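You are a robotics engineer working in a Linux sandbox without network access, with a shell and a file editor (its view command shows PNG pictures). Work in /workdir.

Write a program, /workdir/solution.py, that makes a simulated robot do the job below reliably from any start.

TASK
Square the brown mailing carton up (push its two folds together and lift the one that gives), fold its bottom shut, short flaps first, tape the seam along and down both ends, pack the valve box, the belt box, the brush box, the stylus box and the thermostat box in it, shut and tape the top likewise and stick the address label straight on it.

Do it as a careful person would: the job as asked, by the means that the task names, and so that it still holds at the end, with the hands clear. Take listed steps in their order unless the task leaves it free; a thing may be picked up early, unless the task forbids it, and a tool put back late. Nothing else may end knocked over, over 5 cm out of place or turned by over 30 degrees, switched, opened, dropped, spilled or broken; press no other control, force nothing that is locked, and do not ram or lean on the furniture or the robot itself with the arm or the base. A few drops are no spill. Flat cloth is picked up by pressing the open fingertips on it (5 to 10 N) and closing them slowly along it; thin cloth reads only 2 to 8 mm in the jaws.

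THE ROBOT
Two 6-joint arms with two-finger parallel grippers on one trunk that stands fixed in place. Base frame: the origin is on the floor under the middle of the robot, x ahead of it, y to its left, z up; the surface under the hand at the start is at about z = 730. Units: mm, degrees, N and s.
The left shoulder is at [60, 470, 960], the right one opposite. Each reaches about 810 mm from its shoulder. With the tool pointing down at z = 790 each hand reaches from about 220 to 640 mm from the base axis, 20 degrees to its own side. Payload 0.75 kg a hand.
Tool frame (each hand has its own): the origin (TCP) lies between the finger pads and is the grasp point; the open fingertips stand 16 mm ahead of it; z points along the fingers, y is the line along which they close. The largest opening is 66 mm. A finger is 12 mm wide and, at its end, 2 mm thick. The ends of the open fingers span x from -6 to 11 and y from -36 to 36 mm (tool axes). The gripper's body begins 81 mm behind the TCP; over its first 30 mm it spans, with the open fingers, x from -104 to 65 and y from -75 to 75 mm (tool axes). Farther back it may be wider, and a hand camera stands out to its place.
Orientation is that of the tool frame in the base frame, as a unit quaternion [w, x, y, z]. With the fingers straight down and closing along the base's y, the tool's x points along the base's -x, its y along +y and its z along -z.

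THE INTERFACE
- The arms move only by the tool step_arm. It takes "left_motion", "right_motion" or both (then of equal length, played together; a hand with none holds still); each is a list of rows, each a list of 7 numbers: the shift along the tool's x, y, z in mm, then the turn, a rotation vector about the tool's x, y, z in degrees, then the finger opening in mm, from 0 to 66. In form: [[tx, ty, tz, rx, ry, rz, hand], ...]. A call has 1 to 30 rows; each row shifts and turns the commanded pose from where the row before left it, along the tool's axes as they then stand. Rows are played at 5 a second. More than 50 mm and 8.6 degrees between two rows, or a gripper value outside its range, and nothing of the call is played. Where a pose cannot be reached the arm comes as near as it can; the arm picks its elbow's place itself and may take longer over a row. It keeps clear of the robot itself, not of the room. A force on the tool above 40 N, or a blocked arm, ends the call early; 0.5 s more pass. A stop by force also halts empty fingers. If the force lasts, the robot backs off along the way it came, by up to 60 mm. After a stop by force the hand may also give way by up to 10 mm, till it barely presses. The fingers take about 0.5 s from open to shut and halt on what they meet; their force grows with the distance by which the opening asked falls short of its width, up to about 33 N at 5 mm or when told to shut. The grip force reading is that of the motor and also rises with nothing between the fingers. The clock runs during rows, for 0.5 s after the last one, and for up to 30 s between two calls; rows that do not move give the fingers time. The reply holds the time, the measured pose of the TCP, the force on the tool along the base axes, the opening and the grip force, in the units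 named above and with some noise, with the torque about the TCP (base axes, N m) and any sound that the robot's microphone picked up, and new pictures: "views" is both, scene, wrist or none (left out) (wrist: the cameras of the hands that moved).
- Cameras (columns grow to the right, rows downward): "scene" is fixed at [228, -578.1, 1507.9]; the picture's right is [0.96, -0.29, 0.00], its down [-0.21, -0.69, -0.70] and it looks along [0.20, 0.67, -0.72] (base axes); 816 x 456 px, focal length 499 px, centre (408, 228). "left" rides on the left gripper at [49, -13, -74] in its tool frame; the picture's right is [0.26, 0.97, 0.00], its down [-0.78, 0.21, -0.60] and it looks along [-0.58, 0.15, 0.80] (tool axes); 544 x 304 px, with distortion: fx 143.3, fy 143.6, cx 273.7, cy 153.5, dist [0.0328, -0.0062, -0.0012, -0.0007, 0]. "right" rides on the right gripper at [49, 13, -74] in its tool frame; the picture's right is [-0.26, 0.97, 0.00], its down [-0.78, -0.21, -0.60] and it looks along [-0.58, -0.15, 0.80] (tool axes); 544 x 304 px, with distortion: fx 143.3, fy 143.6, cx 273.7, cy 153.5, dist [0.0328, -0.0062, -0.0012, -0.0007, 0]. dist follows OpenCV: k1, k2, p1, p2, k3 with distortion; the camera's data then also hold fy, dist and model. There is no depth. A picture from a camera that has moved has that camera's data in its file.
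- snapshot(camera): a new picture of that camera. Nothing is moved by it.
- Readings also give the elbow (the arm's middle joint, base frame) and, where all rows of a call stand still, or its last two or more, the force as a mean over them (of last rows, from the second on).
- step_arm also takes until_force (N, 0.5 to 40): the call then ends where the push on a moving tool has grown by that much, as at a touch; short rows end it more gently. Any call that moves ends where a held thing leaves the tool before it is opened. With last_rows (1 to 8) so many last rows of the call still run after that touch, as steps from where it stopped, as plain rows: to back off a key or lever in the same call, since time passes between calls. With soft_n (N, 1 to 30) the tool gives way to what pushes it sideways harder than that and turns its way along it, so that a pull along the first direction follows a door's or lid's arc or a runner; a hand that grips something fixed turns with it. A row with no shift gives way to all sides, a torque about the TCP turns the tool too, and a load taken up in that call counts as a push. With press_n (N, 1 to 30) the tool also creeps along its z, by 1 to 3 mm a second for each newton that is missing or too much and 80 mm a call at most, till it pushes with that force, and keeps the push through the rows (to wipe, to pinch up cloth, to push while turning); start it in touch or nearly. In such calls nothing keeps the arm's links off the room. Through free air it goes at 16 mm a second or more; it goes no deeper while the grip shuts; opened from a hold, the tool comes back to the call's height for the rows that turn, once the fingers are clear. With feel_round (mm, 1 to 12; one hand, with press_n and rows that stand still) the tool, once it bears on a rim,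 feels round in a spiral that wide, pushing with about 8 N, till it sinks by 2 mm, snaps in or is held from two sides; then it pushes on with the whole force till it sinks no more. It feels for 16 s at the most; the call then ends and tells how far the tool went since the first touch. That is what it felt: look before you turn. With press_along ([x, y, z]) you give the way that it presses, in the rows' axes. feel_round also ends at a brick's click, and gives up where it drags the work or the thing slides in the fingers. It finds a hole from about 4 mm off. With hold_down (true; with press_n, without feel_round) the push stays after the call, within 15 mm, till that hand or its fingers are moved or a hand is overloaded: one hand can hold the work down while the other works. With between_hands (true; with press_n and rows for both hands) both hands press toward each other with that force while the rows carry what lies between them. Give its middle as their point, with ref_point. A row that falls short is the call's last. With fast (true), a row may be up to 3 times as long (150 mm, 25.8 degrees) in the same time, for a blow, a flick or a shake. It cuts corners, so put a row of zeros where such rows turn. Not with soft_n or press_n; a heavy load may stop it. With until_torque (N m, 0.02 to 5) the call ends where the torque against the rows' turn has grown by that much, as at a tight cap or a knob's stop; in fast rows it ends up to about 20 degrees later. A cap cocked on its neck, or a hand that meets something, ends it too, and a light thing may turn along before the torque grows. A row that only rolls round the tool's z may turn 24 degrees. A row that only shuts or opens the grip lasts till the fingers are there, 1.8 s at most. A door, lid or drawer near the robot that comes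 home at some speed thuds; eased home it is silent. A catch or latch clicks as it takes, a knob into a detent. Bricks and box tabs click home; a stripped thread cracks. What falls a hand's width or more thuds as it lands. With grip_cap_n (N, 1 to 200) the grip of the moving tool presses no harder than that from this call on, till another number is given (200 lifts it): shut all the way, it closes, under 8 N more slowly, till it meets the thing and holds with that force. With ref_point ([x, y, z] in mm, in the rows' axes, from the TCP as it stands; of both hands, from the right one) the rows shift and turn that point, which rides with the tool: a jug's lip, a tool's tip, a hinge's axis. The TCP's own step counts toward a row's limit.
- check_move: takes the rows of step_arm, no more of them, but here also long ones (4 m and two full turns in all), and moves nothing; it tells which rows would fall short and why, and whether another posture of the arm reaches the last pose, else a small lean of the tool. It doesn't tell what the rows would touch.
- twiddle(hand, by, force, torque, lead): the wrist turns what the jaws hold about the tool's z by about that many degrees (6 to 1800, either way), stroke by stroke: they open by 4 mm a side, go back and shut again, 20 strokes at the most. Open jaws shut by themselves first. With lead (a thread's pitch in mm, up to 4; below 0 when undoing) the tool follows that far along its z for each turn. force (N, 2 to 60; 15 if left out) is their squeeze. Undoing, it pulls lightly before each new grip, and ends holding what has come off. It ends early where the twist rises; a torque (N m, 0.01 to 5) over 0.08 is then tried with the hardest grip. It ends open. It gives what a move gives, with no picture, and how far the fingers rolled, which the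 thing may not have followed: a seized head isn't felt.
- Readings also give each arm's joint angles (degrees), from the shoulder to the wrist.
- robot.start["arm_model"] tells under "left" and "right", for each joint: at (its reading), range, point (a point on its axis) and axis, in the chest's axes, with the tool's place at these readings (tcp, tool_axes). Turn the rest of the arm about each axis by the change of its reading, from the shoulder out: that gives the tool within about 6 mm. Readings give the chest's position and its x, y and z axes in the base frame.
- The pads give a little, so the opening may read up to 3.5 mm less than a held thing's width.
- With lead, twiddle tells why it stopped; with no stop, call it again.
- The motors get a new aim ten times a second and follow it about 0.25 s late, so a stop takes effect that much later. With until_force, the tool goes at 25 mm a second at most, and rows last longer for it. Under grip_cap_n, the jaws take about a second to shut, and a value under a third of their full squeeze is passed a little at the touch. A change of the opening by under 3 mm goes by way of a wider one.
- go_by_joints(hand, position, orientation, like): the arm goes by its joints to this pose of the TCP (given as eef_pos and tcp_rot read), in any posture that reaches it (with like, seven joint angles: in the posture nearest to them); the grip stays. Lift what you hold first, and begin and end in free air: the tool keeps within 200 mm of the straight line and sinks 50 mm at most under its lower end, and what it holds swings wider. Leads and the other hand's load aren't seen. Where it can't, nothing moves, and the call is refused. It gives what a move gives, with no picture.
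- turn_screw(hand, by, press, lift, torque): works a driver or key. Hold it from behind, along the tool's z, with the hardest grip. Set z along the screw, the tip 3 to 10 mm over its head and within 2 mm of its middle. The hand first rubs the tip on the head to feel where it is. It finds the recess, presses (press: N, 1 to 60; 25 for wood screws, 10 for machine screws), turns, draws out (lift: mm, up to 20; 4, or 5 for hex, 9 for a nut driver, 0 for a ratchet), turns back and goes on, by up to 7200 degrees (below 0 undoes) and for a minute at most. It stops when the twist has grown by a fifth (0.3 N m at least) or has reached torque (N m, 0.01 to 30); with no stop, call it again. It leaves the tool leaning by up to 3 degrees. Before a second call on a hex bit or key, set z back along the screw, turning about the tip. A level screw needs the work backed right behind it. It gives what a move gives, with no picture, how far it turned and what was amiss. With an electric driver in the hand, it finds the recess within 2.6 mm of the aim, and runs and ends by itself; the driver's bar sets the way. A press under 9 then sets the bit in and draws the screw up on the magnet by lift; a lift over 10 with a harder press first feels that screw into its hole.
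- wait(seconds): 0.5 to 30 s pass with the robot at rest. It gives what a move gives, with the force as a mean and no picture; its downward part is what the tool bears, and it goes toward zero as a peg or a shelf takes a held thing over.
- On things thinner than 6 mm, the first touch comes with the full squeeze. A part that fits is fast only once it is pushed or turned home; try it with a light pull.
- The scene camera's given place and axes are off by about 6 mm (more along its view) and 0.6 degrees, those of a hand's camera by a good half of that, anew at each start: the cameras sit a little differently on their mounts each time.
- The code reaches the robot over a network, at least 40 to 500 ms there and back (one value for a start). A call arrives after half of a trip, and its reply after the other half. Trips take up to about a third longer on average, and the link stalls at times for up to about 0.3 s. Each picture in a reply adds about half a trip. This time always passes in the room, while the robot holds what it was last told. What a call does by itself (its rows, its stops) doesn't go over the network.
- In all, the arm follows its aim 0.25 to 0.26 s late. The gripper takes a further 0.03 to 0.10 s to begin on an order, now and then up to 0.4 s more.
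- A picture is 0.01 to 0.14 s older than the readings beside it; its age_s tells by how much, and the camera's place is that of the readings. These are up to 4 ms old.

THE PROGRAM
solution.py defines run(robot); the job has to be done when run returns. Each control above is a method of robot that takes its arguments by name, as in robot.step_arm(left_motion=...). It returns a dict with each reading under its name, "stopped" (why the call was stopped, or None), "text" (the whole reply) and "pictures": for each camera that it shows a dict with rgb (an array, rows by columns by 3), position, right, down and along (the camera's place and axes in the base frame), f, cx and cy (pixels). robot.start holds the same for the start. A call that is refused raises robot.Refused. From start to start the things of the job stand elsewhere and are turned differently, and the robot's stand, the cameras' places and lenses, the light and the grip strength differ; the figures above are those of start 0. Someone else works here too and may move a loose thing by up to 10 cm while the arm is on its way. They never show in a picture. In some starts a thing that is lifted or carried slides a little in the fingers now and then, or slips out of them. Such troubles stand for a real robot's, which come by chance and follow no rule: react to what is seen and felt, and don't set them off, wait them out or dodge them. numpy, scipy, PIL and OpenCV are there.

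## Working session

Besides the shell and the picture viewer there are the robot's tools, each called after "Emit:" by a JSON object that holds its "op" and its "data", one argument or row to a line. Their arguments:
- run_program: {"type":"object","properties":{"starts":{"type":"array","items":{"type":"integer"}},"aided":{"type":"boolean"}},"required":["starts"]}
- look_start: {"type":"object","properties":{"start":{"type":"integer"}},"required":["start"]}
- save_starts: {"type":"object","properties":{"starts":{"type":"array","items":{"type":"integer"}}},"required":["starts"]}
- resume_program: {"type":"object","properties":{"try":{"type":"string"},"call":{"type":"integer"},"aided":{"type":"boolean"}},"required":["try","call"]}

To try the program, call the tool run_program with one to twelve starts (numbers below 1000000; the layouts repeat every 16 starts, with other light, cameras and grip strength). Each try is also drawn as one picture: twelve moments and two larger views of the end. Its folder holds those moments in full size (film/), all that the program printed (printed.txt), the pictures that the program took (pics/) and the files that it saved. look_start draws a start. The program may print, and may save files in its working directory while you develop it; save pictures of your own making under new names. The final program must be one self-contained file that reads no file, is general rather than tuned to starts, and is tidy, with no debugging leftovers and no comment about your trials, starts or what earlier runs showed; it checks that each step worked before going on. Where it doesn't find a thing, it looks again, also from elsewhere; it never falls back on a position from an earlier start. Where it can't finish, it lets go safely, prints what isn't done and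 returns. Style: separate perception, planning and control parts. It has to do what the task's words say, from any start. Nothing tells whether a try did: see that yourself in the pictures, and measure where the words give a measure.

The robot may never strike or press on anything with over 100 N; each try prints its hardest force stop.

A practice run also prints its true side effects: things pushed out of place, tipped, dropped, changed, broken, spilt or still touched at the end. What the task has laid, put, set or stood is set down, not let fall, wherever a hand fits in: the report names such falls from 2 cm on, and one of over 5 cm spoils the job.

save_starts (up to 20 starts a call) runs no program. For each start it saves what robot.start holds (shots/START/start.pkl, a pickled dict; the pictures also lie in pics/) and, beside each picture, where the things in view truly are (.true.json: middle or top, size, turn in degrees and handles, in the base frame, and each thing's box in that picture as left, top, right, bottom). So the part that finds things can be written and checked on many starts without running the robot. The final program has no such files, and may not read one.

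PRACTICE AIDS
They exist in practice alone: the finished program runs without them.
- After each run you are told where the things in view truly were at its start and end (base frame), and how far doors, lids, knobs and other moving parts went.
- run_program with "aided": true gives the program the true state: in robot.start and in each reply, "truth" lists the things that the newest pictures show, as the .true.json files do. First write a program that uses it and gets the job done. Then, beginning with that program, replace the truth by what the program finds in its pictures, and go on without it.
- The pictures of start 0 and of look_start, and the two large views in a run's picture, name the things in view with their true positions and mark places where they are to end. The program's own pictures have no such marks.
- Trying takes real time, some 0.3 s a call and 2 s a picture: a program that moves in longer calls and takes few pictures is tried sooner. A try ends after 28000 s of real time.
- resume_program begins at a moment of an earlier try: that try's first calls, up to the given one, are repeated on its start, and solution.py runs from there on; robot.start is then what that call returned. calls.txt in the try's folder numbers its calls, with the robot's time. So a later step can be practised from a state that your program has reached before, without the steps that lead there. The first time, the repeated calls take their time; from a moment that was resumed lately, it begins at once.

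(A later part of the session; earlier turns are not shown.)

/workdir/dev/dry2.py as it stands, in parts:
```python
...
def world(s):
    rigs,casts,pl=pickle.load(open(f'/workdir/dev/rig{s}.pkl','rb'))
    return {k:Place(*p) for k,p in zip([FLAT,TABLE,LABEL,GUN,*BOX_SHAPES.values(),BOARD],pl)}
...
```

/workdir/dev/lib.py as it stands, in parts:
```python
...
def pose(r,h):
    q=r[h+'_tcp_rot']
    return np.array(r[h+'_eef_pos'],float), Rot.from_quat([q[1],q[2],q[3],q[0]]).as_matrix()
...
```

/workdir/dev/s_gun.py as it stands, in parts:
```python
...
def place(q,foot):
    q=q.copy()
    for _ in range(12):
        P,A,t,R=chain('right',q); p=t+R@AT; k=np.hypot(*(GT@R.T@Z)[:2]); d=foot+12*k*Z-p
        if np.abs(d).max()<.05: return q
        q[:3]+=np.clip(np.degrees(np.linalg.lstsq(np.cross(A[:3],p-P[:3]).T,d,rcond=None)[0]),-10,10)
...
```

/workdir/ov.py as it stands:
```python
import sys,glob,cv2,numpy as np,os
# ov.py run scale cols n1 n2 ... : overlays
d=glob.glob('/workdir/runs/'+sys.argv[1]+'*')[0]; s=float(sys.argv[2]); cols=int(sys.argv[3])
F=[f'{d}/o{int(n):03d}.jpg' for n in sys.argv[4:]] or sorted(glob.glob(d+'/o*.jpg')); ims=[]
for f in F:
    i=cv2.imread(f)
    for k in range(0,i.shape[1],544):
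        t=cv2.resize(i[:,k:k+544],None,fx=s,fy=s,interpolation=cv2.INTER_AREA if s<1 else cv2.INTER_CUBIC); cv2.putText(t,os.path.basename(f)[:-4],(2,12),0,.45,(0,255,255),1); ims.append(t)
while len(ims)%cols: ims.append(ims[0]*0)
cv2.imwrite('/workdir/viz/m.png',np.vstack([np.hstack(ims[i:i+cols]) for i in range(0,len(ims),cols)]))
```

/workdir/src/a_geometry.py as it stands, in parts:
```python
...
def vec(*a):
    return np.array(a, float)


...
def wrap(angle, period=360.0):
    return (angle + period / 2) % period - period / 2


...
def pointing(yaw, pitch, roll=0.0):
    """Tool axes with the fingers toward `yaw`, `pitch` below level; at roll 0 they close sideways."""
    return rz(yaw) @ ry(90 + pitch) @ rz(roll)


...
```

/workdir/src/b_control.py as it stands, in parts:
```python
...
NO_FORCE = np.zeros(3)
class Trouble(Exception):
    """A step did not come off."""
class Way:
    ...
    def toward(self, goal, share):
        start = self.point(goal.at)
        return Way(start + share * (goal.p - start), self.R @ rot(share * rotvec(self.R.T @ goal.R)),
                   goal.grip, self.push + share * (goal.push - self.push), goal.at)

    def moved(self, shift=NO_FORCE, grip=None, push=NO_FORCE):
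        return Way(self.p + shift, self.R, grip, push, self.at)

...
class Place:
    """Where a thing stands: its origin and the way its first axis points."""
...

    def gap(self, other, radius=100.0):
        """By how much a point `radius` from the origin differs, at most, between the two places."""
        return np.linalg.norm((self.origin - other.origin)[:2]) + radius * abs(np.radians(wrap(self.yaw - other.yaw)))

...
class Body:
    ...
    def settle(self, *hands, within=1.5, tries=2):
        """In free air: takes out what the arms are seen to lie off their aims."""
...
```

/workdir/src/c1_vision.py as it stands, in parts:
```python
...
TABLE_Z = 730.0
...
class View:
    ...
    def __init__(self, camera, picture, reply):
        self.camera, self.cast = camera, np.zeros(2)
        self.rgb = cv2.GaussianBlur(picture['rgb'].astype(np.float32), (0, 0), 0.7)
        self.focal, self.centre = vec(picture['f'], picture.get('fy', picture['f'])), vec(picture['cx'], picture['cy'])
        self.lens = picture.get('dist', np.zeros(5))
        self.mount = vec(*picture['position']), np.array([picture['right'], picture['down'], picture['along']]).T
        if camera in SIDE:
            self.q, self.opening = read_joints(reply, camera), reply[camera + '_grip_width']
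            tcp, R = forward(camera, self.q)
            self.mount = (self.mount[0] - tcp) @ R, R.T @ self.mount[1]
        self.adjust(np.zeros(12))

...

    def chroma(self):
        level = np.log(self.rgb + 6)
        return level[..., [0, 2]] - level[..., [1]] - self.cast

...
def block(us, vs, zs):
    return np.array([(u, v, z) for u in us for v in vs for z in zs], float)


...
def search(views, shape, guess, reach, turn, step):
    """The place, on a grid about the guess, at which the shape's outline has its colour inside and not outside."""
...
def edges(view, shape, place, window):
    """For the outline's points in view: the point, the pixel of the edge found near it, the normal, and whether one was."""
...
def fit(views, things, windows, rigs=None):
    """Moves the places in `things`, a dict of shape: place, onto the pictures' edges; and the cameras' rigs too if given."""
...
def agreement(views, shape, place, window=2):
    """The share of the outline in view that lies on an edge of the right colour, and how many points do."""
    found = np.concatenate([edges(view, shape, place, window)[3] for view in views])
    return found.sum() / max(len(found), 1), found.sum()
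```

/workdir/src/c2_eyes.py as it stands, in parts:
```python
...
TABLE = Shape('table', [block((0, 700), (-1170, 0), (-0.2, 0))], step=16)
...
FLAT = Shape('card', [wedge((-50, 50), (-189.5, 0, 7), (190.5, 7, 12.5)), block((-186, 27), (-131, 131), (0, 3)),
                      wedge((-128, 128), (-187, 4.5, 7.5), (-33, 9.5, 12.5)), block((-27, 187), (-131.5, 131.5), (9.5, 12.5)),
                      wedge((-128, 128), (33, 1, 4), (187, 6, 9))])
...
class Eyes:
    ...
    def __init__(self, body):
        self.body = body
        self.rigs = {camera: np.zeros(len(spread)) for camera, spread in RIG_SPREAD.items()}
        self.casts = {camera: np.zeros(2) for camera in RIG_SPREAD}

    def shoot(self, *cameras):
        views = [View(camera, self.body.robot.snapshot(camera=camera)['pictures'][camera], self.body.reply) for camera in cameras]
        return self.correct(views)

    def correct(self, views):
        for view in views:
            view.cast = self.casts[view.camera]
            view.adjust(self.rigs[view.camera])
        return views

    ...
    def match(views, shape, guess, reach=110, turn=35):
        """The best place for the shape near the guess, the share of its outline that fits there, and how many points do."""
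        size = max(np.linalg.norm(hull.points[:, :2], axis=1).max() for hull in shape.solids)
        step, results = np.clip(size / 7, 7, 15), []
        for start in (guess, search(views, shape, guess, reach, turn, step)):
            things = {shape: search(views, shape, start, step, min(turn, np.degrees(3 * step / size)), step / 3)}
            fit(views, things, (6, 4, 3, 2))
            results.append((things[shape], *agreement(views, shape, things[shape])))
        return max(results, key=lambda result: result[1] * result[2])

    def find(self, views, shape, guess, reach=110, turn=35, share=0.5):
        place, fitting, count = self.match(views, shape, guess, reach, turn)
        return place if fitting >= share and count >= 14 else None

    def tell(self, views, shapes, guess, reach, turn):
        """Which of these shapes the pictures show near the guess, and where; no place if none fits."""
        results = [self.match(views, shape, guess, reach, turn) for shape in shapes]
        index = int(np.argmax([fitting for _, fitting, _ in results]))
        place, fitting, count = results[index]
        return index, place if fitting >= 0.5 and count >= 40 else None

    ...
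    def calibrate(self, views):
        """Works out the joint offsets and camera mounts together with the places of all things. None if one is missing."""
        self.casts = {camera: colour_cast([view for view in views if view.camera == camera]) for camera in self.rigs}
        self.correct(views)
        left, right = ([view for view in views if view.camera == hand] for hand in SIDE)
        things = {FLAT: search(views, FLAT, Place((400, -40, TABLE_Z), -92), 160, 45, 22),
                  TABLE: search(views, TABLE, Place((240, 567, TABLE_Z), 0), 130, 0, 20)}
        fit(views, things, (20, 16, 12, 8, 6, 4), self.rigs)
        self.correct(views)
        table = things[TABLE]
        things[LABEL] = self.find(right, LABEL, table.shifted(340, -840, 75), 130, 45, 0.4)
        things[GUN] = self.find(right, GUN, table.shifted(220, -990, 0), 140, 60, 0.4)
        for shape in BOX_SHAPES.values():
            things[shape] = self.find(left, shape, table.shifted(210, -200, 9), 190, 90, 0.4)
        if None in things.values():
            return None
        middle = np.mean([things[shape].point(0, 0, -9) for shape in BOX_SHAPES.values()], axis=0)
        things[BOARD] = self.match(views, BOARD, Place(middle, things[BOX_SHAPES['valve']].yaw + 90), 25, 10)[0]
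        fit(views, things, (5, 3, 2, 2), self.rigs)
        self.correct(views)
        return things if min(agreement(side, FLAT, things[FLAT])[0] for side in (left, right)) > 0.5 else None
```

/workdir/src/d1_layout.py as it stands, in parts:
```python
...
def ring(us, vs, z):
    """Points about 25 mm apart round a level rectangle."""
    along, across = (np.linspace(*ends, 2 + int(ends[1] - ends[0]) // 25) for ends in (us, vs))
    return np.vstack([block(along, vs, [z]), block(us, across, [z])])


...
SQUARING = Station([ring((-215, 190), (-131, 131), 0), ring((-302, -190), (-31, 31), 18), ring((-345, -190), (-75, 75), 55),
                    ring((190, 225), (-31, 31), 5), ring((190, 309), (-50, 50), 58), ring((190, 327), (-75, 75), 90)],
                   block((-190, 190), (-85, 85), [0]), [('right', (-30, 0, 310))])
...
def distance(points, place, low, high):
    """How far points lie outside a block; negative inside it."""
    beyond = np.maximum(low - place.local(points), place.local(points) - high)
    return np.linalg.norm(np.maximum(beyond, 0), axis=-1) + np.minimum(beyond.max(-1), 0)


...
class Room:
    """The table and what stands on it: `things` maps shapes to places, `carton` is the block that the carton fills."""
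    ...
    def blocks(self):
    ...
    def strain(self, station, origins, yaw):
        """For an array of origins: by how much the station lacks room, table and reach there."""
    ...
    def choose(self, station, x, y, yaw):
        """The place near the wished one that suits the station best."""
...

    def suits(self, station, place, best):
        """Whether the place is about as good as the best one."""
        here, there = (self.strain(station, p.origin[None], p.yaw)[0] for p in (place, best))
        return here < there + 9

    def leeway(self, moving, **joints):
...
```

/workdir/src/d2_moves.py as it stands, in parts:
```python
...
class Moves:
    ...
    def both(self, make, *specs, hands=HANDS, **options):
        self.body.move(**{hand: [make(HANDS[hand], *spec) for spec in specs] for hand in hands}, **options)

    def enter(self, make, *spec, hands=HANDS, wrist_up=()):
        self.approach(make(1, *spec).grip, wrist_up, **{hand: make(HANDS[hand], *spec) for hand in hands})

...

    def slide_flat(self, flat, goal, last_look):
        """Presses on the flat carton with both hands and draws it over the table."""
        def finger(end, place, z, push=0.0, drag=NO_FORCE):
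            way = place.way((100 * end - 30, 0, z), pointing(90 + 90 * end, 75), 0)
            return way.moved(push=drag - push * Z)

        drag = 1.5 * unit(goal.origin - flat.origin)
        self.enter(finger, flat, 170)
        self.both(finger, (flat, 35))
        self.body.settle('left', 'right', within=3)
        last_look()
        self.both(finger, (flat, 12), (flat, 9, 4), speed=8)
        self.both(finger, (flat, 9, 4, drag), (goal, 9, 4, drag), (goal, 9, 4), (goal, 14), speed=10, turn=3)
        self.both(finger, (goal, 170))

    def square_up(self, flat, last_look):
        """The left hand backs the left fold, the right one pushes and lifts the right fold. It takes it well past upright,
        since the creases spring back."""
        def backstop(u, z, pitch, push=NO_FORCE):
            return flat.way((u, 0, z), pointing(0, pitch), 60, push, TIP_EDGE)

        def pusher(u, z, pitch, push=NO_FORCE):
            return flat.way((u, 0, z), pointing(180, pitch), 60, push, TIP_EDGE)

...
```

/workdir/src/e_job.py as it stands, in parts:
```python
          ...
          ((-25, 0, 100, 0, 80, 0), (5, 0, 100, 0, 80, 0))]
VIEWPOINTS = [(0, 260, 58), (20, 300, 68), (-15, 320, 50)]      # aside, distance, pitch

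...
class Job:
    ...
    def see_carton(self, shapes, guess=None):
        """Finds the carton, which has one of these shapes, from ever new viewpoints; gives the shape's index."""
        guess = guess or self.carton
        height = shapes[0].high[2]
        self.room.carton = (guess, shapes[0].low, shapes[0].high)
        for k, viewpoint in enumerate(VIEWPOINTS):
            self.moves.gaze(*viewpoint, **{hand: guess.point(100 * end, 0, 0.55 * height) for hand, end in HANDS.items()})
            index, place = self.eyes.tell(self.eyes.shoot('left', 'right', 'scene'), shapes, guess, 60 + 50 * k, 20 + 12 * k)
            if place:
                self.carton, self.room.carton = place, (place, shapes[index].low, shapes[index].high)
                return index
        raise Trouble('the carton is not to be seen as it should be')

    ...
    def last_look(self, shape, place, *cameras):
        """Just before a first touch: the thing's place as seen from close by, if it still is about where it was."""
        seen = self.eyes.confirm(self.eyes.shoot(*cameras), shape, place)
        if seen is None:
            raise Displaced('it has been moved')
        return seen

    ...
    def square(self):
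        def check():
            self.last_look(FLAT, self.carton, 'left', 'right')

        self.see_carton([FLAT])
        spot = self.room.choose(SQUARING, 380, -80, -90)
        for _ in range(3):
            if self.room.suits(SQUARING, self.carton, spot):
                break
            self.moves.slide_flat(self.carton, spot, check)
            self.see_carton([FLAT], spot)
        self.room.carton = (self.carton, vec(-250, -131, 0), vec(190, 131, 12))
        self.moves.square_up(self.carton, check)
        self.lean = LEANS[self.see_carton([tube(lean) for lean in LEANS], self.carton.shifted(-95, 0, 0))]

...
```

View /workdir/viz/m.png

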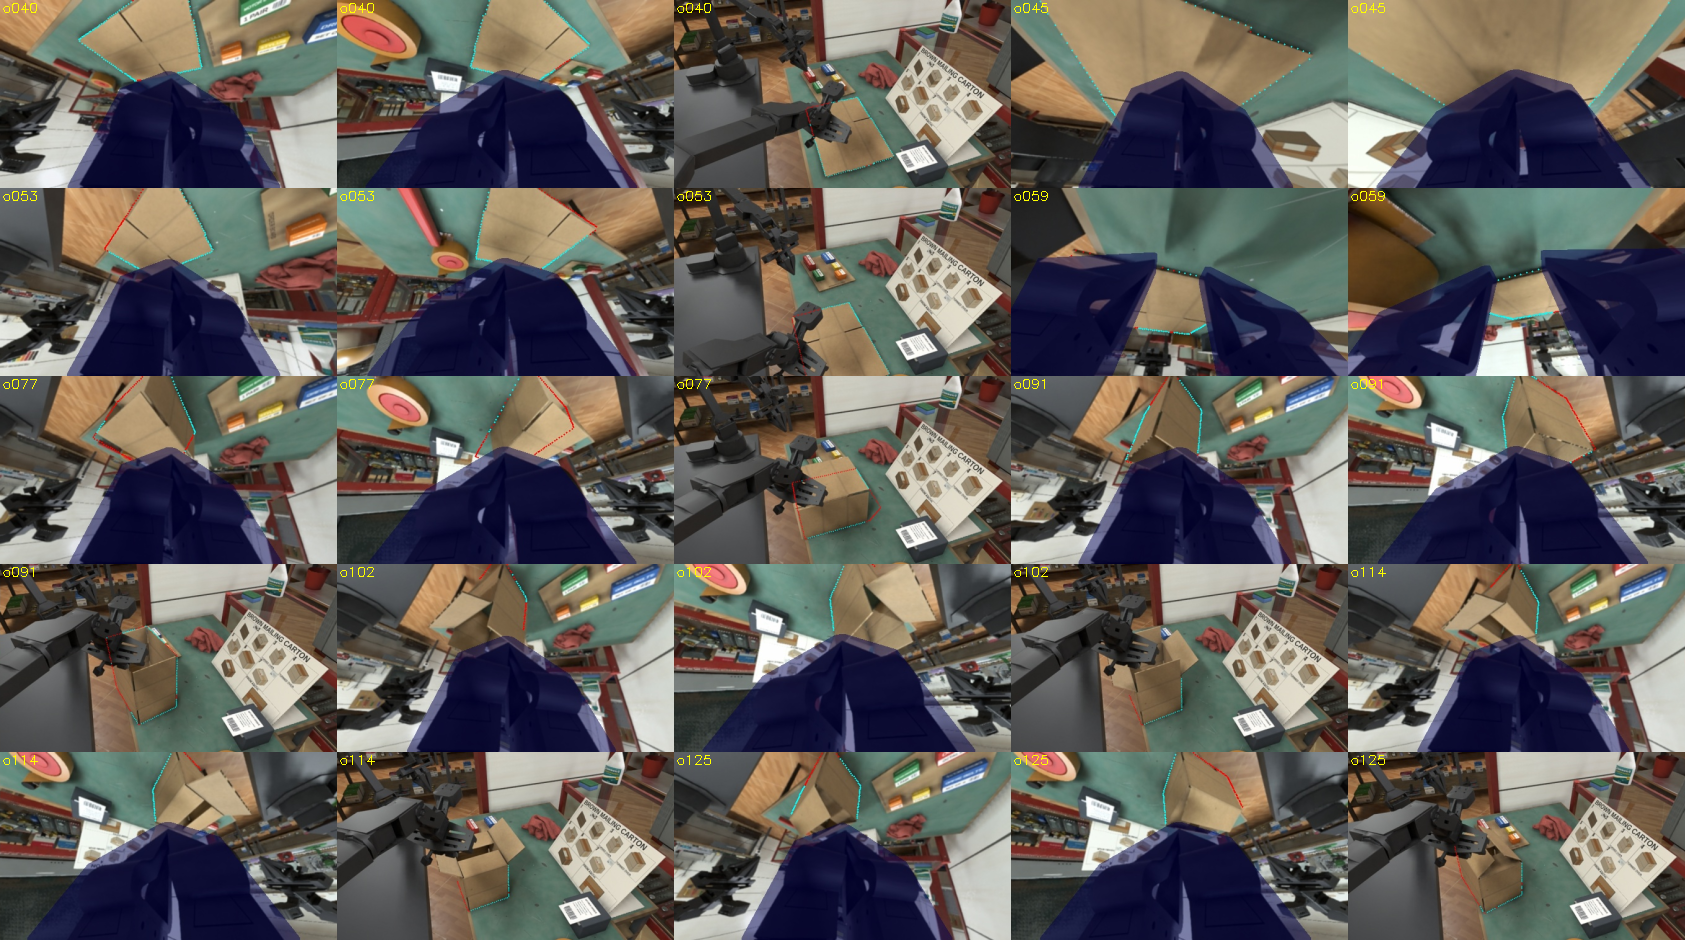

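```bash
cd /workdir && python3 - <<'E'
def rep(a,b):
    global s
    assert s.count(a)>=1,a
    s=s.replace(a,b)
p='src/a_geometry.py'; s=open(p).read()
p='src/b_control.py'; s=open(p).read()
rep('''    def gap(self, other''','''    def toward(self, other, share):
        return Place(self.origin + share * (other.origin - self.origin), self.yaw + share * wrap(other.yaw - self.yaw))

    def gap(self, other''')
open(p,'w').write(s)

p='src/d1_layout.py'; s=open(p).read()
rep('''    def suits(self, station, place, best):
        """Whether the place is about as good as the best one."""
        here, there = (self.strain(station, p.origin[None], p.yaw)[0] for p in (place, best))
        return here < there + 9
''','''    def shortfall(self, station, place, best):
        """By how much the place is worse than the best one."""
        here, there = (self.strain(station, p.origin[None], p.yaw)[0] for p in (place, best))
        return here - there

    def detour(self, flat, goal):
        """The place by way of which the flat carton slides to the goal with the least rubbing on other things."""
        def cost(via):
            path = [a.toward(b, share) for a, b in ((flat, via), (via, goal)) for share in np.linspace(0.1, 1, 8)]
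            points = np.array([place.origin + ring((-190, 190), (-131, 131), 4) @ place.R.T for place in path])
            rubbing = sum((np.maximum(10 - distance(points, *solid).min(1), 0) ** 2).sum() for solid in self.blocks())
            return rubbing + flat.gap(via) + via.gap(goal)

        middle = flat.toward(goal, 0.5)
        return min((Place(middle.origin + shift, flat.toward(goal, share).yaw)
                    for shift in block((0, -25, -50, 20), (0, 25, 50, 80, -25), [0]) for share in (0.5, 0.1, 1)), key=cost)
''')
open(p,'w').write(s)

p='src/d2_moves.py'; s=open(p).read()
a=s.index('    def slide_flat'); b=s.index('    def square_up')
s=s[:a]+'''    def slide_flat(self, flat, goal, last_look):
        """Presses on the flat carton with both hands and draws it over the table."""
        def finger(end, place, z, push=0.0, drag=NO_FORCE):
            way = place.way((100 * end - 30, 0, z), pointing(90 + 90 * end, 66), 0)
            return way.moved(push=drag - push * Z)

        via = self.room.detour(flat, goal)
        self.enter(finger, flat, 150)
        self.both(finger, (flat, 35))
        self.body.settle('left', 'right', within=3)
        last_look()
        self.both(finger, (flat, 12), (flat, 9, 4), speed=8)
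        for start, end in (flat, via), (via, goal):
            drag = 2.2 * (end.origin - start.origin) / max(start.gap(end), 15)
            self.both(finger, (start, 9, 4, drag), (end, 9, 4, drag), (end, 9, 4, drag), speed=10, turn=3)
        self.both(finger, (goal, 9, 4), (goal, 14), speed=10)
        self.both(finger, (goal, 150))

'''+s[b:]
open(p,'w').write(s)

p='src/c1_vision.py'; s=open(p).read()
rep("self.camera, self.cast = camera, np.zeros(2)","self.camera, self.cast, self.table = camera, np.zeros(2), None")
rep('''    def chroma(self):''','''    def over_table(self, points):
        """Whether the green table lies behind these points; the wooden floor has the carton's own colour."""
        if self.table is None:
            return np.ones(len(points), bool)
        eye = self.pose[0]
        u, v, _ = self.table.local(eye + (points - eye) * (eye[2] - TABLE_Z) / np.maximum(eye[2] - points[:, 2:], 1)).T
        return (u > 8) & (u < 700) & (v < -8) & (v > -1160)

    def chroma(self):''')
rep('''    """The share of the outline in view that lies on an edge of the right colour, and how many points do."""
    found = np.concatenate([edges(view, shape, place, window)[3] for view in views])
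    return found.sum() / max(len(found), 1), found.sum()
''','''    """The share of the outline in view that lies on an edge of the right colour, and how many points do."""
    hits = total = 0
    for view in views:
        local, _, _, found = edges(view, shape, place, window)
        hits += found.sum()
        total += (found | view.over_table(place.origin + local @ place.R.T)).sum()
    return hits / max(total, 1), hits
''')
open(p,'w').write(s)

p='src/c2_eyes.py'; s=open(p).read()
rep('''        self.body = body
''','''        self.body, self.table = body, None
''')
rep("            view.cast = self.casts[view.camera]\n","            view.cast, view.table = self.casts[view.camera], self.table\n")
a=s.index('        for start in (guess, search'); b=s.index('    def find(self')
s=s[:a]+'''        for widely in False, True:
            start = search(views, shape, guess, reach, turn, step) if widely else guess
            things = {shape: search(views, shape, start, step, min(turn, np.degrees(3 * step / size)), step / 3)}
            fit(views, things, (6, 4, 3, 2))
            results.append((things[shape], *agreement(views, shape, things[shape])))
            if results[-1][1] > 0.75 and results[-1][2] > 25:
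                break
        return max(results, key=lambda result: result[1] * result[2])

'''+s[b:]
rep('''        results = [self.match(views, shape, guess, reach, turn) for shape in shapes]
''','''        results = []
        for shape in shapes:
            results.append(self.match(views, shape, guess, reach, turn))
            if results[-1][1] > 0.75:
                break
''')
rep('''        fit(views, things, (5, 3, 2, 2), self.rigs)
''','''        fit(views, things, (5, 3, 2, 2), self.rigs)
        self.table = things[TABLE]
''')
open(p,'w').write(s)

p='src/e_job.py'; s=open(p).read()
rep("if self.room.suits(SQUARING, self.carton, spot):","if self.room.shortfall(SQUARING, self.carton, spot) < 9:")
rep('''        self.room.carton = (self.carton, vec(-250''','''        if self.room.shortfall(SQUARING, self.carton, spot) > 18:
            raise Trouble('the flat carton does not come to a free place')
        self.room.carton = (self.carton, vec(-250''')
rep("self.eyes.tell(self.eyes.shoot('left', 'right', 'scene'), shapes,","self.eyes.tell(self.eyes.shoot('left', 'right'), shapes,")
rep("VIEWPOINTS = [(0, 260, 58)","VIEWPOINTS = [(0, 280, 55)")
open(p,'w').write(s)
E
cd dev; cat > t_det.py <<'E'
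from dry2 import *
import time
f=lambda p:f'({p.origin[0]:.0f},{p.origin[1]:.0f},{p.yaw:.0f})'
for s in range(16):
    W=world(s); r=Room(W); g=r.choose(SQUARING,380,-80,-90); t0=time.time(); v=r.detour(W[FLAT],g)
    path=[a.toward(b,k) for a,b in((W[FLAT],v),(v,g)) for k in np.linspace(0,1,6)]
    print(s,f(W[FLAT]),f(v),f(g),[int(min(distance(p.origin+ring((-190,190),(-131,131),4)@p.R.T,*b).min() for b in r.blocks())) for p in path],'%.1f'%(time.time()-t0))
E
python3 t_det.py; python3 dry3.py 3 7 11 12 | grep -v 'whole\|carton '; cd ..; sed -i 's/^run=.*/run=runner()/' solution.py
```

```text
0 (389,-75,-94) (324,-75,-93) (359,-74,-92) [-4, 7, 19, 32, 21, 9, 9, 16, 24, 31, 27, 19] 0.1
1 (470,19,-96) (435,-31,-93) (401,-82,-90) [19, 31, 42, 54, 62, 66, 66, 72, 75, 69, 64, 60] 0.1
2 (316,-95,-93) (319,-98,-90) (321,-101,-90) [0, 1, 4, 6, 9, 11, 11, 11, 12, 12, 13, 13] 0.1
3 (403,-89,-67) (355,-47,-80) (356,-104,-93) [5, 7, 17, 22, 19, 16, 16, 17, 16, 22, 28, 35] 0.1
4 (348,-33,-97) (356,-82,-95) (364,-130,-92) [20, 23, 26, 29, 32, 35, 35, 38, 37, 34, 31, 29] 0.1
5 (379,-103,-82) (374,-73,-83) (369,-93,-90) [4, 9, 15, 20, 26, 31, 31, 23, 16, 12, 14, 19] 0.1
6 (437,-47,-69) (382,-68,-80) (377,-90,-90) [27, 25, 22, 18, 11, 25, 25, 32, 39, 47, 55, 63] 0.1
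7 (491,20,-91) (424,-60,-90) (407,-91,-87) [5, 13, 26, 39, 52, 41, 41, 37, 33, 28, 24, 19] 0.1
8 (406,-66,-87) (387,-75,-89) (369,-85,-91) [8, 12, 17, 22, 27, 32, 32, 37, 41, 46, 51, 56] 0.1
9 (390,-29,-91) (343,-88,-96) (345,-96,-96) [5, 14, 26, 38, 29, 17, 17, 17, 17, 18, 18, 19] 0.1
10 (493,23,-91) (422,-55,-90) (401,-83,-90) [3, 15, 29, 43, 56, 43, 43, 38, 34, 29, 24, 20] 0.1
11 (395,-67,-123) (381,-75,-107) (367,-82,-91) [5, 8, 11, 15, 19, 24, 24, 30, 36, 35, 28, 20] 0.1
12 (301,-61,-94) (339,23,-94) (337,-53,-97) [-17, -10, -2, 4, 10, 15, 15, 6, 4, 5, 6, 6] 0.1
13 (459,-22,-98) (426,-51,-94) (393,-80,-90) [33, 35, 38, 42, 46, 51, 51, 54, 58, 62, 66, 71] 0.1
14 (441,-25,-72) (371,-8,-93) (351,-91,-93) [3, 22, 24, 24, 20, 18, 18, 14, 18, 21, 23, 26] 0.1
15 (309,-2,-96) (336,-10,-90) (324,-19,-90) [-15, -6, 2, 11, 21, 19, 19, 18, 18, 18, 18, 18] 0.1
time 775.2999999999992
square_carton_ square_up r:handle 7=8
fold_top_shut fold_long_flaps r:slab 12=7
```

Emit:
{"op": "run_program", "data": {
  "starts": [3,12],
  "aided": true
}}

```text
start 3: the program ran to its end; ended at 278 s after 126 calls; force stops 0; side effects: none; picture: runs/059_start3/film.png
truly, at the start (base frame, mm): brown mailing carton middle [374.0, -16.0, 732.0], turned -67.0 degrees; valve box middle [319.0, 286.0, 758.0], turned -175.0 degrees; brown mailing carton inside top [333.0, -34.0, 813.0], turned -67.0 degrees; belt box middle [299.0, 400.0, 751.0], turned -175.0 degrees; brush box middle [441.0, 300.0, 753.0], turned -175.0 degrees; stylus box middle [398.0, 414.0, 750.0], turned -175.0 degrees; thermostat box middle [483.0, 406.0, 755.0], turned -175.0 degrees; address label middle [550.0, -310.0, 805.0], turned -97.0 degrees; brown mailing carton left bottom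 flap middle [282.0, -23.0, 738.0], turned to 0.0 degrees (shut 90.0, open 0.0); order board middle [391.0, 358.0, 734.0], turned 95.0 degrees; brown mailing carton front bottom flap middle [290.0, -52.0, 732.0], turned to 0.0 degrees (shut 90.0, open 0.0); brown mailing carton left wall middle [362.0, 11.0, 738.0], turned to 2.0 degrees (shut 90.0, open 0.0); brown mailing carton back bottom flap middle [353.0, -199.0, 741.0], turned to 0.0 degrees (shut 90.0, open 0.0); brown mailing carton back wall middle [437.0, -163.0, 741.0], turned to 178.0 degrees (shut 90.0, open 0.0); brown mailing carton left top flap middle [442.0, 46.0, 738.0], turned to 0.0 degrees (shut 90.0, open 0.0); brown mailing carton front top flap middle [458.0, 20.0, 732.0], turned to 0.0 degrees (shut 90.0, open 0.0)
truly, at the end (base frame, mm): brown mailing carton middle [279.0, 71.0, 861.0], turned -97.0 degrees; valve box middle [319.0, 286.0, 758.0], turned -175.0 degrees; brown mailing carton inside top [360.0, 61.0, 906.0], turned -97.0 degrees; brush box middle [441.0, 300.0, 753.0], turned -175.0 degrees; thermostat box middle [483.0, 406.0, 755.0], turned -175.0 degrees; address label middle [550.0, -310.0, 805.0], turned -97.0 degrees; brown mailing carton front bottom flap middle [249.0, 74.0, 939.0], turned to -48.9 degrees (shut 90.0, open 0.0); brown mailing carton left bottom flap middle [370.0, 134.0, 905.0], turned to 95.0 degrees (shut 90.0, open 0.0); brown mailing carton right bottom flap middle [351.0, -7.0, 911.0], turned to 86.1 degrees (shut 90.0, open 0.0); brown mailing carton left wall middle [374.0, 174.0, 861.0], turned to 91.7 degrees (shut 90.0, open 0.0); brown mailing carton right wall middle [347.0, -48.0, 861.0], turned to 91.7 degrees (shut 90.0, open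 0.0); brown mailing carton back bottom flap middle [475.0, 52.0, 936.0], turned to -53.3 degrees (shut 90.0, open 0.0); brown mailing carton left top flap middle [374.0, 174.0, 774.0], turned to 0.0 degrees (shut 90.0, open 0.0); brown mailing carton right top flap middle [347.0, -48.0, 774.0], turned to -0.0 degrees (shut 90.0, open 0.0); brown mailing carton back wall middle [442.0, 56.0, 861.0], turned to 88.3 degrees (shut 90.0, open 0.0); brown mailing carton front top flap middle [280.0, 71.0, 770.0], turned to 1.3 degrees (shut 90.0, open 0.0)
truly, parts that move: brown mailing carton left bottom flap turns from 90 (shut) to 0 (open) degrees: 0 at the start, 0 to 156.3 on the way, 95 at the end; brown mailing carton front bottom flap turns from 90 (shut) to 0 (open) degrees: 0 at the start, -87 to 0.2 on the way, -48.9 at the end; brown mailing carton left wall turns from 90 (shut) to 0 (open) degrees: 2 at the start, 2 to 135 on the way, 91.7 at the end; brown mailing carton back bottom flap turns from 90 (shut) to 0 (open) degrees: 0 at the start, -94.2 to 0 on the way, -53.3 at the end; brown mailing carton back wall turns from 90 (shut) to 0 (open) degrees: 178 at the start, 45 to 178 on the way, 88.3 at the end; brown mailing carton left top flap turns from 90 (shut) to 0 (open) degrees: 0 at the start, 0 to 0 on the way, 0 at the end; brown mailing carton front top flap turns from 90 (shut) to 0 (open) degrees: 0 at the start, -0.2 to 2 on the way, 1.3 at the end; brown mailing carton right bottom flap turns from 90 (shut) to 0 (open) degrees: -0 at the start, -0 to 142.4 on the way, 86.1 at the end
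FAILED fold the bottom shut Trouble('the left hand cannot reach [ 530.   46. 1002.]')

start 12: the program ran to its end; ended at 207 s after 108 calls; force stops 1, the hardest at 40 N; side effects: none; picture: runs/059_start12/film.png
truly, at the start (base frame, mm): brown mailing carton middle [310.0, 18.0, 732.0], turned -94.0 degrees; valve box middle [422.0, 444.0, 758.0], turned 11.0 degrees; brown mailing carton inside top [266.0, 21.0, 813.0], turned -94.0 degrees; belt box middle [453.0, 332.0, 751.0], turned 11.0 degrees; brush box middle [302.0, 418.0, 753.0], turned 11.0 degrees; stylus box middle [356.0, 309.0, 750.0], turned 11.0 degrees; thermostat box middle [270.0, 308.0, 755.0], turned 11.0 degrees; address label middle [492.0, -262.0, 805.0], turned -95.0 degrees; brown mailing carton left top flap middle [399.0, 43.0, 738.0], turned to 0.0 degrees (shut 90.0, open 0.0); brown mailing carton left wall middle [312.0, 48.0, 738.0], turned to 2.0 degrees (shut 90.0, open 0.0); brown mailing carton front top flap middle [401.0, 12.0, 732.0], turned to 0.0 degrees (shut 90.0, open 0.0); brown mailing carton left bottom flap middle [225.0, 54.0, 738.0], turned to 0.0 degrees (shut 90.0, open 0.0); brown mailing carton back wall middle [300.0, -141.0, 741.0], turned to 178.0 degrees (shut 90.0, open 0.0); brown mailing carton back top flap middle [391.0, -147.0, 741.0], turned to 0.0 degrees (shut 90.0, open 0.0); brown mailing carton front bottom flap middle [219.0, 24.0, 732.0], turned to 0.0 degrees (shut 90.0, open 0.0); brown mailing carton back bottom flap middle [209.0, -135.0, 741.0], turned to 0.0 degrees (shut 90.0, open 0.0)
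truly, at the end (base frame, mm): brown mailing carton middle [267.0, 100.0, 861.0], turned -84.0 degrees; valve box middle [422.0, 444.0, 758.0], turned 11.0 degrees; brown mailing carton inside top [348.0, 110.0, 906.0], turned -84.0 degrees; belt box middle [453.0, 332.0, 751.0], turned 11.0 degrees; brush box middle [302.0, 418.0, 753.0], turned 11.0 degrees; stylus box middle [356.0, 309.0, 750.0], turned 11.0 degrees; thermostat box middle [270.0, 308.0, 755.0], turned 11.0 degrees; address label middle [492.0, -262.0, 805.0], turned -95.0 degrees; brown mailing carton right bottom flap middle [364.0, -11.0, 941.0], turned to 36.8 degrees (shut 90.0, open 0.0); brown mailing carton left bottom flap middle [332.0, 183.0, 949.0], turned to 7.2 degrees (shut 90.0, open 0.0); brown mailing carton back bottom flap middle [455.0, 58.0, 937.0], turned to -52.1 degrees (shut 90.0, open 0.0); brown mailing carton right wall middle [357.0, -34.0, 861.0], turned to 66.5 degrees (shut 90.0, open 0.0); brown mailing carton front bottom flap middle [236.0, 97.0, 939.0], turned to -48.4 degrees (shut 90.0, open 0.0); brown mailing carton left wall middle [333.0, 188.0, 861.0], turned to 66.5 degrees (shut 90.0, open 0.0); brown mailing carton back wall middle [423.0, 54.0, 861.0], turned to 113.5 degrees (shut 90.0, open 0.0); brown mailing carton right top flap middle [357.0, -35.0, 774.0], turned to -1.4 degrees (shut 90.0, open 0.0)
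truly, parts that move: brown mailing carton left top flap turns from 90 (shut) to 0 (open) degrees: 0 at the start, 0 to 0 on the way, -0 at the end; brown mailing carton left wall turns from 90 (shut) to 0 (open) degrees: 2 at the start, 2 to 102 on the way, 66.5 at the end; brown mailing carton front top flap turns from 90 (shut) to 0 (open) degrees: 0 at the start, 0 to 0.6 on the way, 0.6 at the end; brown mailing carton left bottom flap turns from 90 (shut) to 0 (open) degrees: 0 at the start, 0 to 7.6 on the way, 7.2 at the end; brown mailing carton back wall turns from 90 (shut) to 0 (open) degrees: 178 at the start, 45 to 178 on the way, 113.5 at the end; brown mailing carton back top flap turns from 90 (shut) to 0 (open) degrees: 0 at the start, -0.2 to 3.4 on the way, 3.4 at the end; brown mailing carton front bottom flap turns from 90 (shut) to 0 (open) degrees: 0 at the start, -87.5 to 0.2 on the way, -48.4 at the end; brown mailing carton back bottom flap turns from 90 (shut) to 0 (open) degrees: 0 at the start, -93.2 to 0 on the way, -52.1 at the end
FAILED fold the bottom shut Trouble('stopped in row 14 (right hand): the force on the tool passed its limit at 40 N (the readings are from after the stop); the commanded pose is now the measured one')
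```

```bash
cd /workdir; cat runs/059_start3/dev.txt runs/059_start12/dev.txt | cut -c1-200; python3 ov.py 059_start12 0.75 4 $(ls runs/059_start12/o*.jpg | tail -4 | sed 's/.*o\([0-9]*\).jpg/\1/')
```

```text
STEP 0 find the things call 0 t=0
STEP 1 square the carton up call 35 t=74
  39 see FLAT (404,-92,-66.9) 0.96 187 guess (403,-89,-66.7) true (406,-89,-67.0) 
  44 see FLAT (405,-90,-66.6) 0.93 85 guess (404,-92,-66.9) true (406,-89,-67.0) 
  53 see FLAT (360,-103,-91.9) 0.88 189 guess (356,-104,-93.0) true (363,-101,-92.0) 
  59 see FLAT (362,-102,-92.1) 0.97 69 guess (360,-103,-91.9) true (363,-101,-92.0) 
  68 see FLAT (360,-103,-92.3) 0.91 196 guess (356,-104,-93.0) true (361,-102,-92.0) 
  74 see FLAT (359,-104,-90.9) 0.94 137 guess (360,-103,-92.3) true (361,-102,-92.0) 
  75 -- touch l dp [-1.  4.  1.] F [-7.  8.  9.] 59.2 r dp [ 1. -0.  1.] F [-4. -3.  3.] 60.4
  76 -- lift l dp [0. 0. 1.] F [3. 7. 5.] 60.0 r dp [ 0. 12.  2.] F [  2. -13.  -4.] 60.2
  79 -- up l dp [3. 6. 2.] F [0. 6. 9.] 60.2 r dp [ 5. -6.  4.] F [-11. -15.  16.] 61.3
  82 -- bent l dp [1. 1. 4.] F [ 0. -0. -3.] 60.1 r dp [ 5. -3.  1.] F [-2. -6.  6.] 60.3
  88 see carton (370,12,-90.9) 0.88 174 guess (364,-8,-92.3) true (372,12,-92.0) bB=0 lB=0 rB=0 bT=0 lT=0 rT=0 bW=88 lW=92 rW=92
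STEP 2 stand it on its top flaps call 88 t=177
  102 see carton (360,46,-82.6) 0.99 183 guess (360,47,-82.2) true (362,47,-82.0) bB=0 fB=0 lB=0 rB=0 lT=0 rT=0 bW=90 lW=90 rW=90
STEP 3 spread the long bottom flaps call 102 t=212
  106 -- flared l dp [ -5. -12.   5.] F [-1. -3.  8.] 0.0 r dp [18. -4.  6.] F [4. 1. 8.] 0.0
  112 see carton (362,59,-95.1) 0.64 62 guess (360,46,-82.6) true (359,38,-97.0) bB=-53 fB=-49 lB=0 rB=0 fT=2 lT=0 rT=0 bW=80 lW=100 rW=100
STEP 4 fold the bottom shut call 112 t=238
  118 -- short l dp [4. 7. 2.] F [ 0. -7.  8.] 29.9 r dp [ 5.  1. 11.] F [1. 4. 8.] 29.8
  124 see carton (356,66,-99.6) 0.81 74 guess (362,59,-95.1) true (360,61,-97.0) bB=-53 fB=-49 lB=95 rB=86 fT=1 lT=0 rT=0 bW=88 lW=92 rW=92
Trouble with "fold the bottom shut": the left hand cannot reach [ 530.   46. 1002.]
FAILED Trouble('the left hand cannot reach [ 530.   46. 1002.]') ['attempt:176', '<lambda>:163', 'fold:113', 'fold_long_flaps:264', 'enter:75', 'approach:52']
STEP 0 find the things call 0 t=0
STEP 1 square the carton up call 35 t=64
  39 see FLAT (305,-62,-91.9) 0.73 176 guess (301,-61,-93.8) true (306,-61,-94.0) 
  43 see FLAT (301,-61,-94.2) 0.81 65 guess (305,-62,-91.9) true (306,-61,-94.0) 
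  52 see FLAT (338,-48,-99.2) 0.94 233 guess (337,-53,-97.0) true (342,-47,-99.0) 
  58 see FLAT (338,-48,-99.3) 0.92 133 guess (338,-48,-99.2) true (342,-47,-99.0) 
  59 -- touch l dp [1. 6. 1.] F [-8. 11. 16.] 58.7 r dp [-0. -0. -1.] F [-4. -2.  3.] 60.3
  60 -- lift l dp [2. 1. 1.] F [-0. 11.  8.] 59.7 r dp [-3. 12.  3.] F [ 3. -8. -5.] 60.3
  63 -- up l dp [5. 7. 2.] F [-1.  7. 10.] 59.7 r dp [-0. -5.  4.] F [-11. -19.  14.] 60.4
  66 -- bent l dp [3. 2. 0.] F [ 1. -0. -3.] 59.9 r dp [ 2. -1.  4.] F [-4. -9.  7.] 60.4
  72 see carton (358,66,-97.3) 0.76 165 guess (353,46,-99.2) true (363,65,-99.0) bB=0 lB=0 rB=0 bT=0 lT=0 rT=0 bW=89 lW=91 rW=91
STEP 2 stand it on its top flaps call 72 t=132
  85 see carton (351,63,-88.6) 0.90 190 guess (347,63,-88.8) true (353,63,-88.0) bB=0 fB=0 lB=1 rB=0 lT=0 rT=0 lW=89 rW=89
STEP 3 spread the long bottom flaps call 85 t=163
  89 -- flared l dp [-11. -14.   5.] F [-1. -3.  8.] 0.0 r dp [8. 1. 6.] F [3. 3. 7.] 0.0
  95 see carton (347,74,-101.5) 0.63 65 guess (351,63,-88.6) true (350,46,-98.0) bB=-52 fB=-49 lB=1 rB=0 lT=0 rT=0 lW=100 rW=100
STEP 4 fold the bottom shut call 95 t=186
Trouble with "fold the bottom shut": stopped in row 14 (right hand): the force on the tool passed its limit at 40 N (the readings are from after the stop); the commanded pose is now the measured one
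FAILED Trouble('stopped in row 14 (right hand): the force on the tool passed its limit at 40 N (the readings are from after the stop); the commanded pose is now the measured one') ['attempt:176', '<la
```

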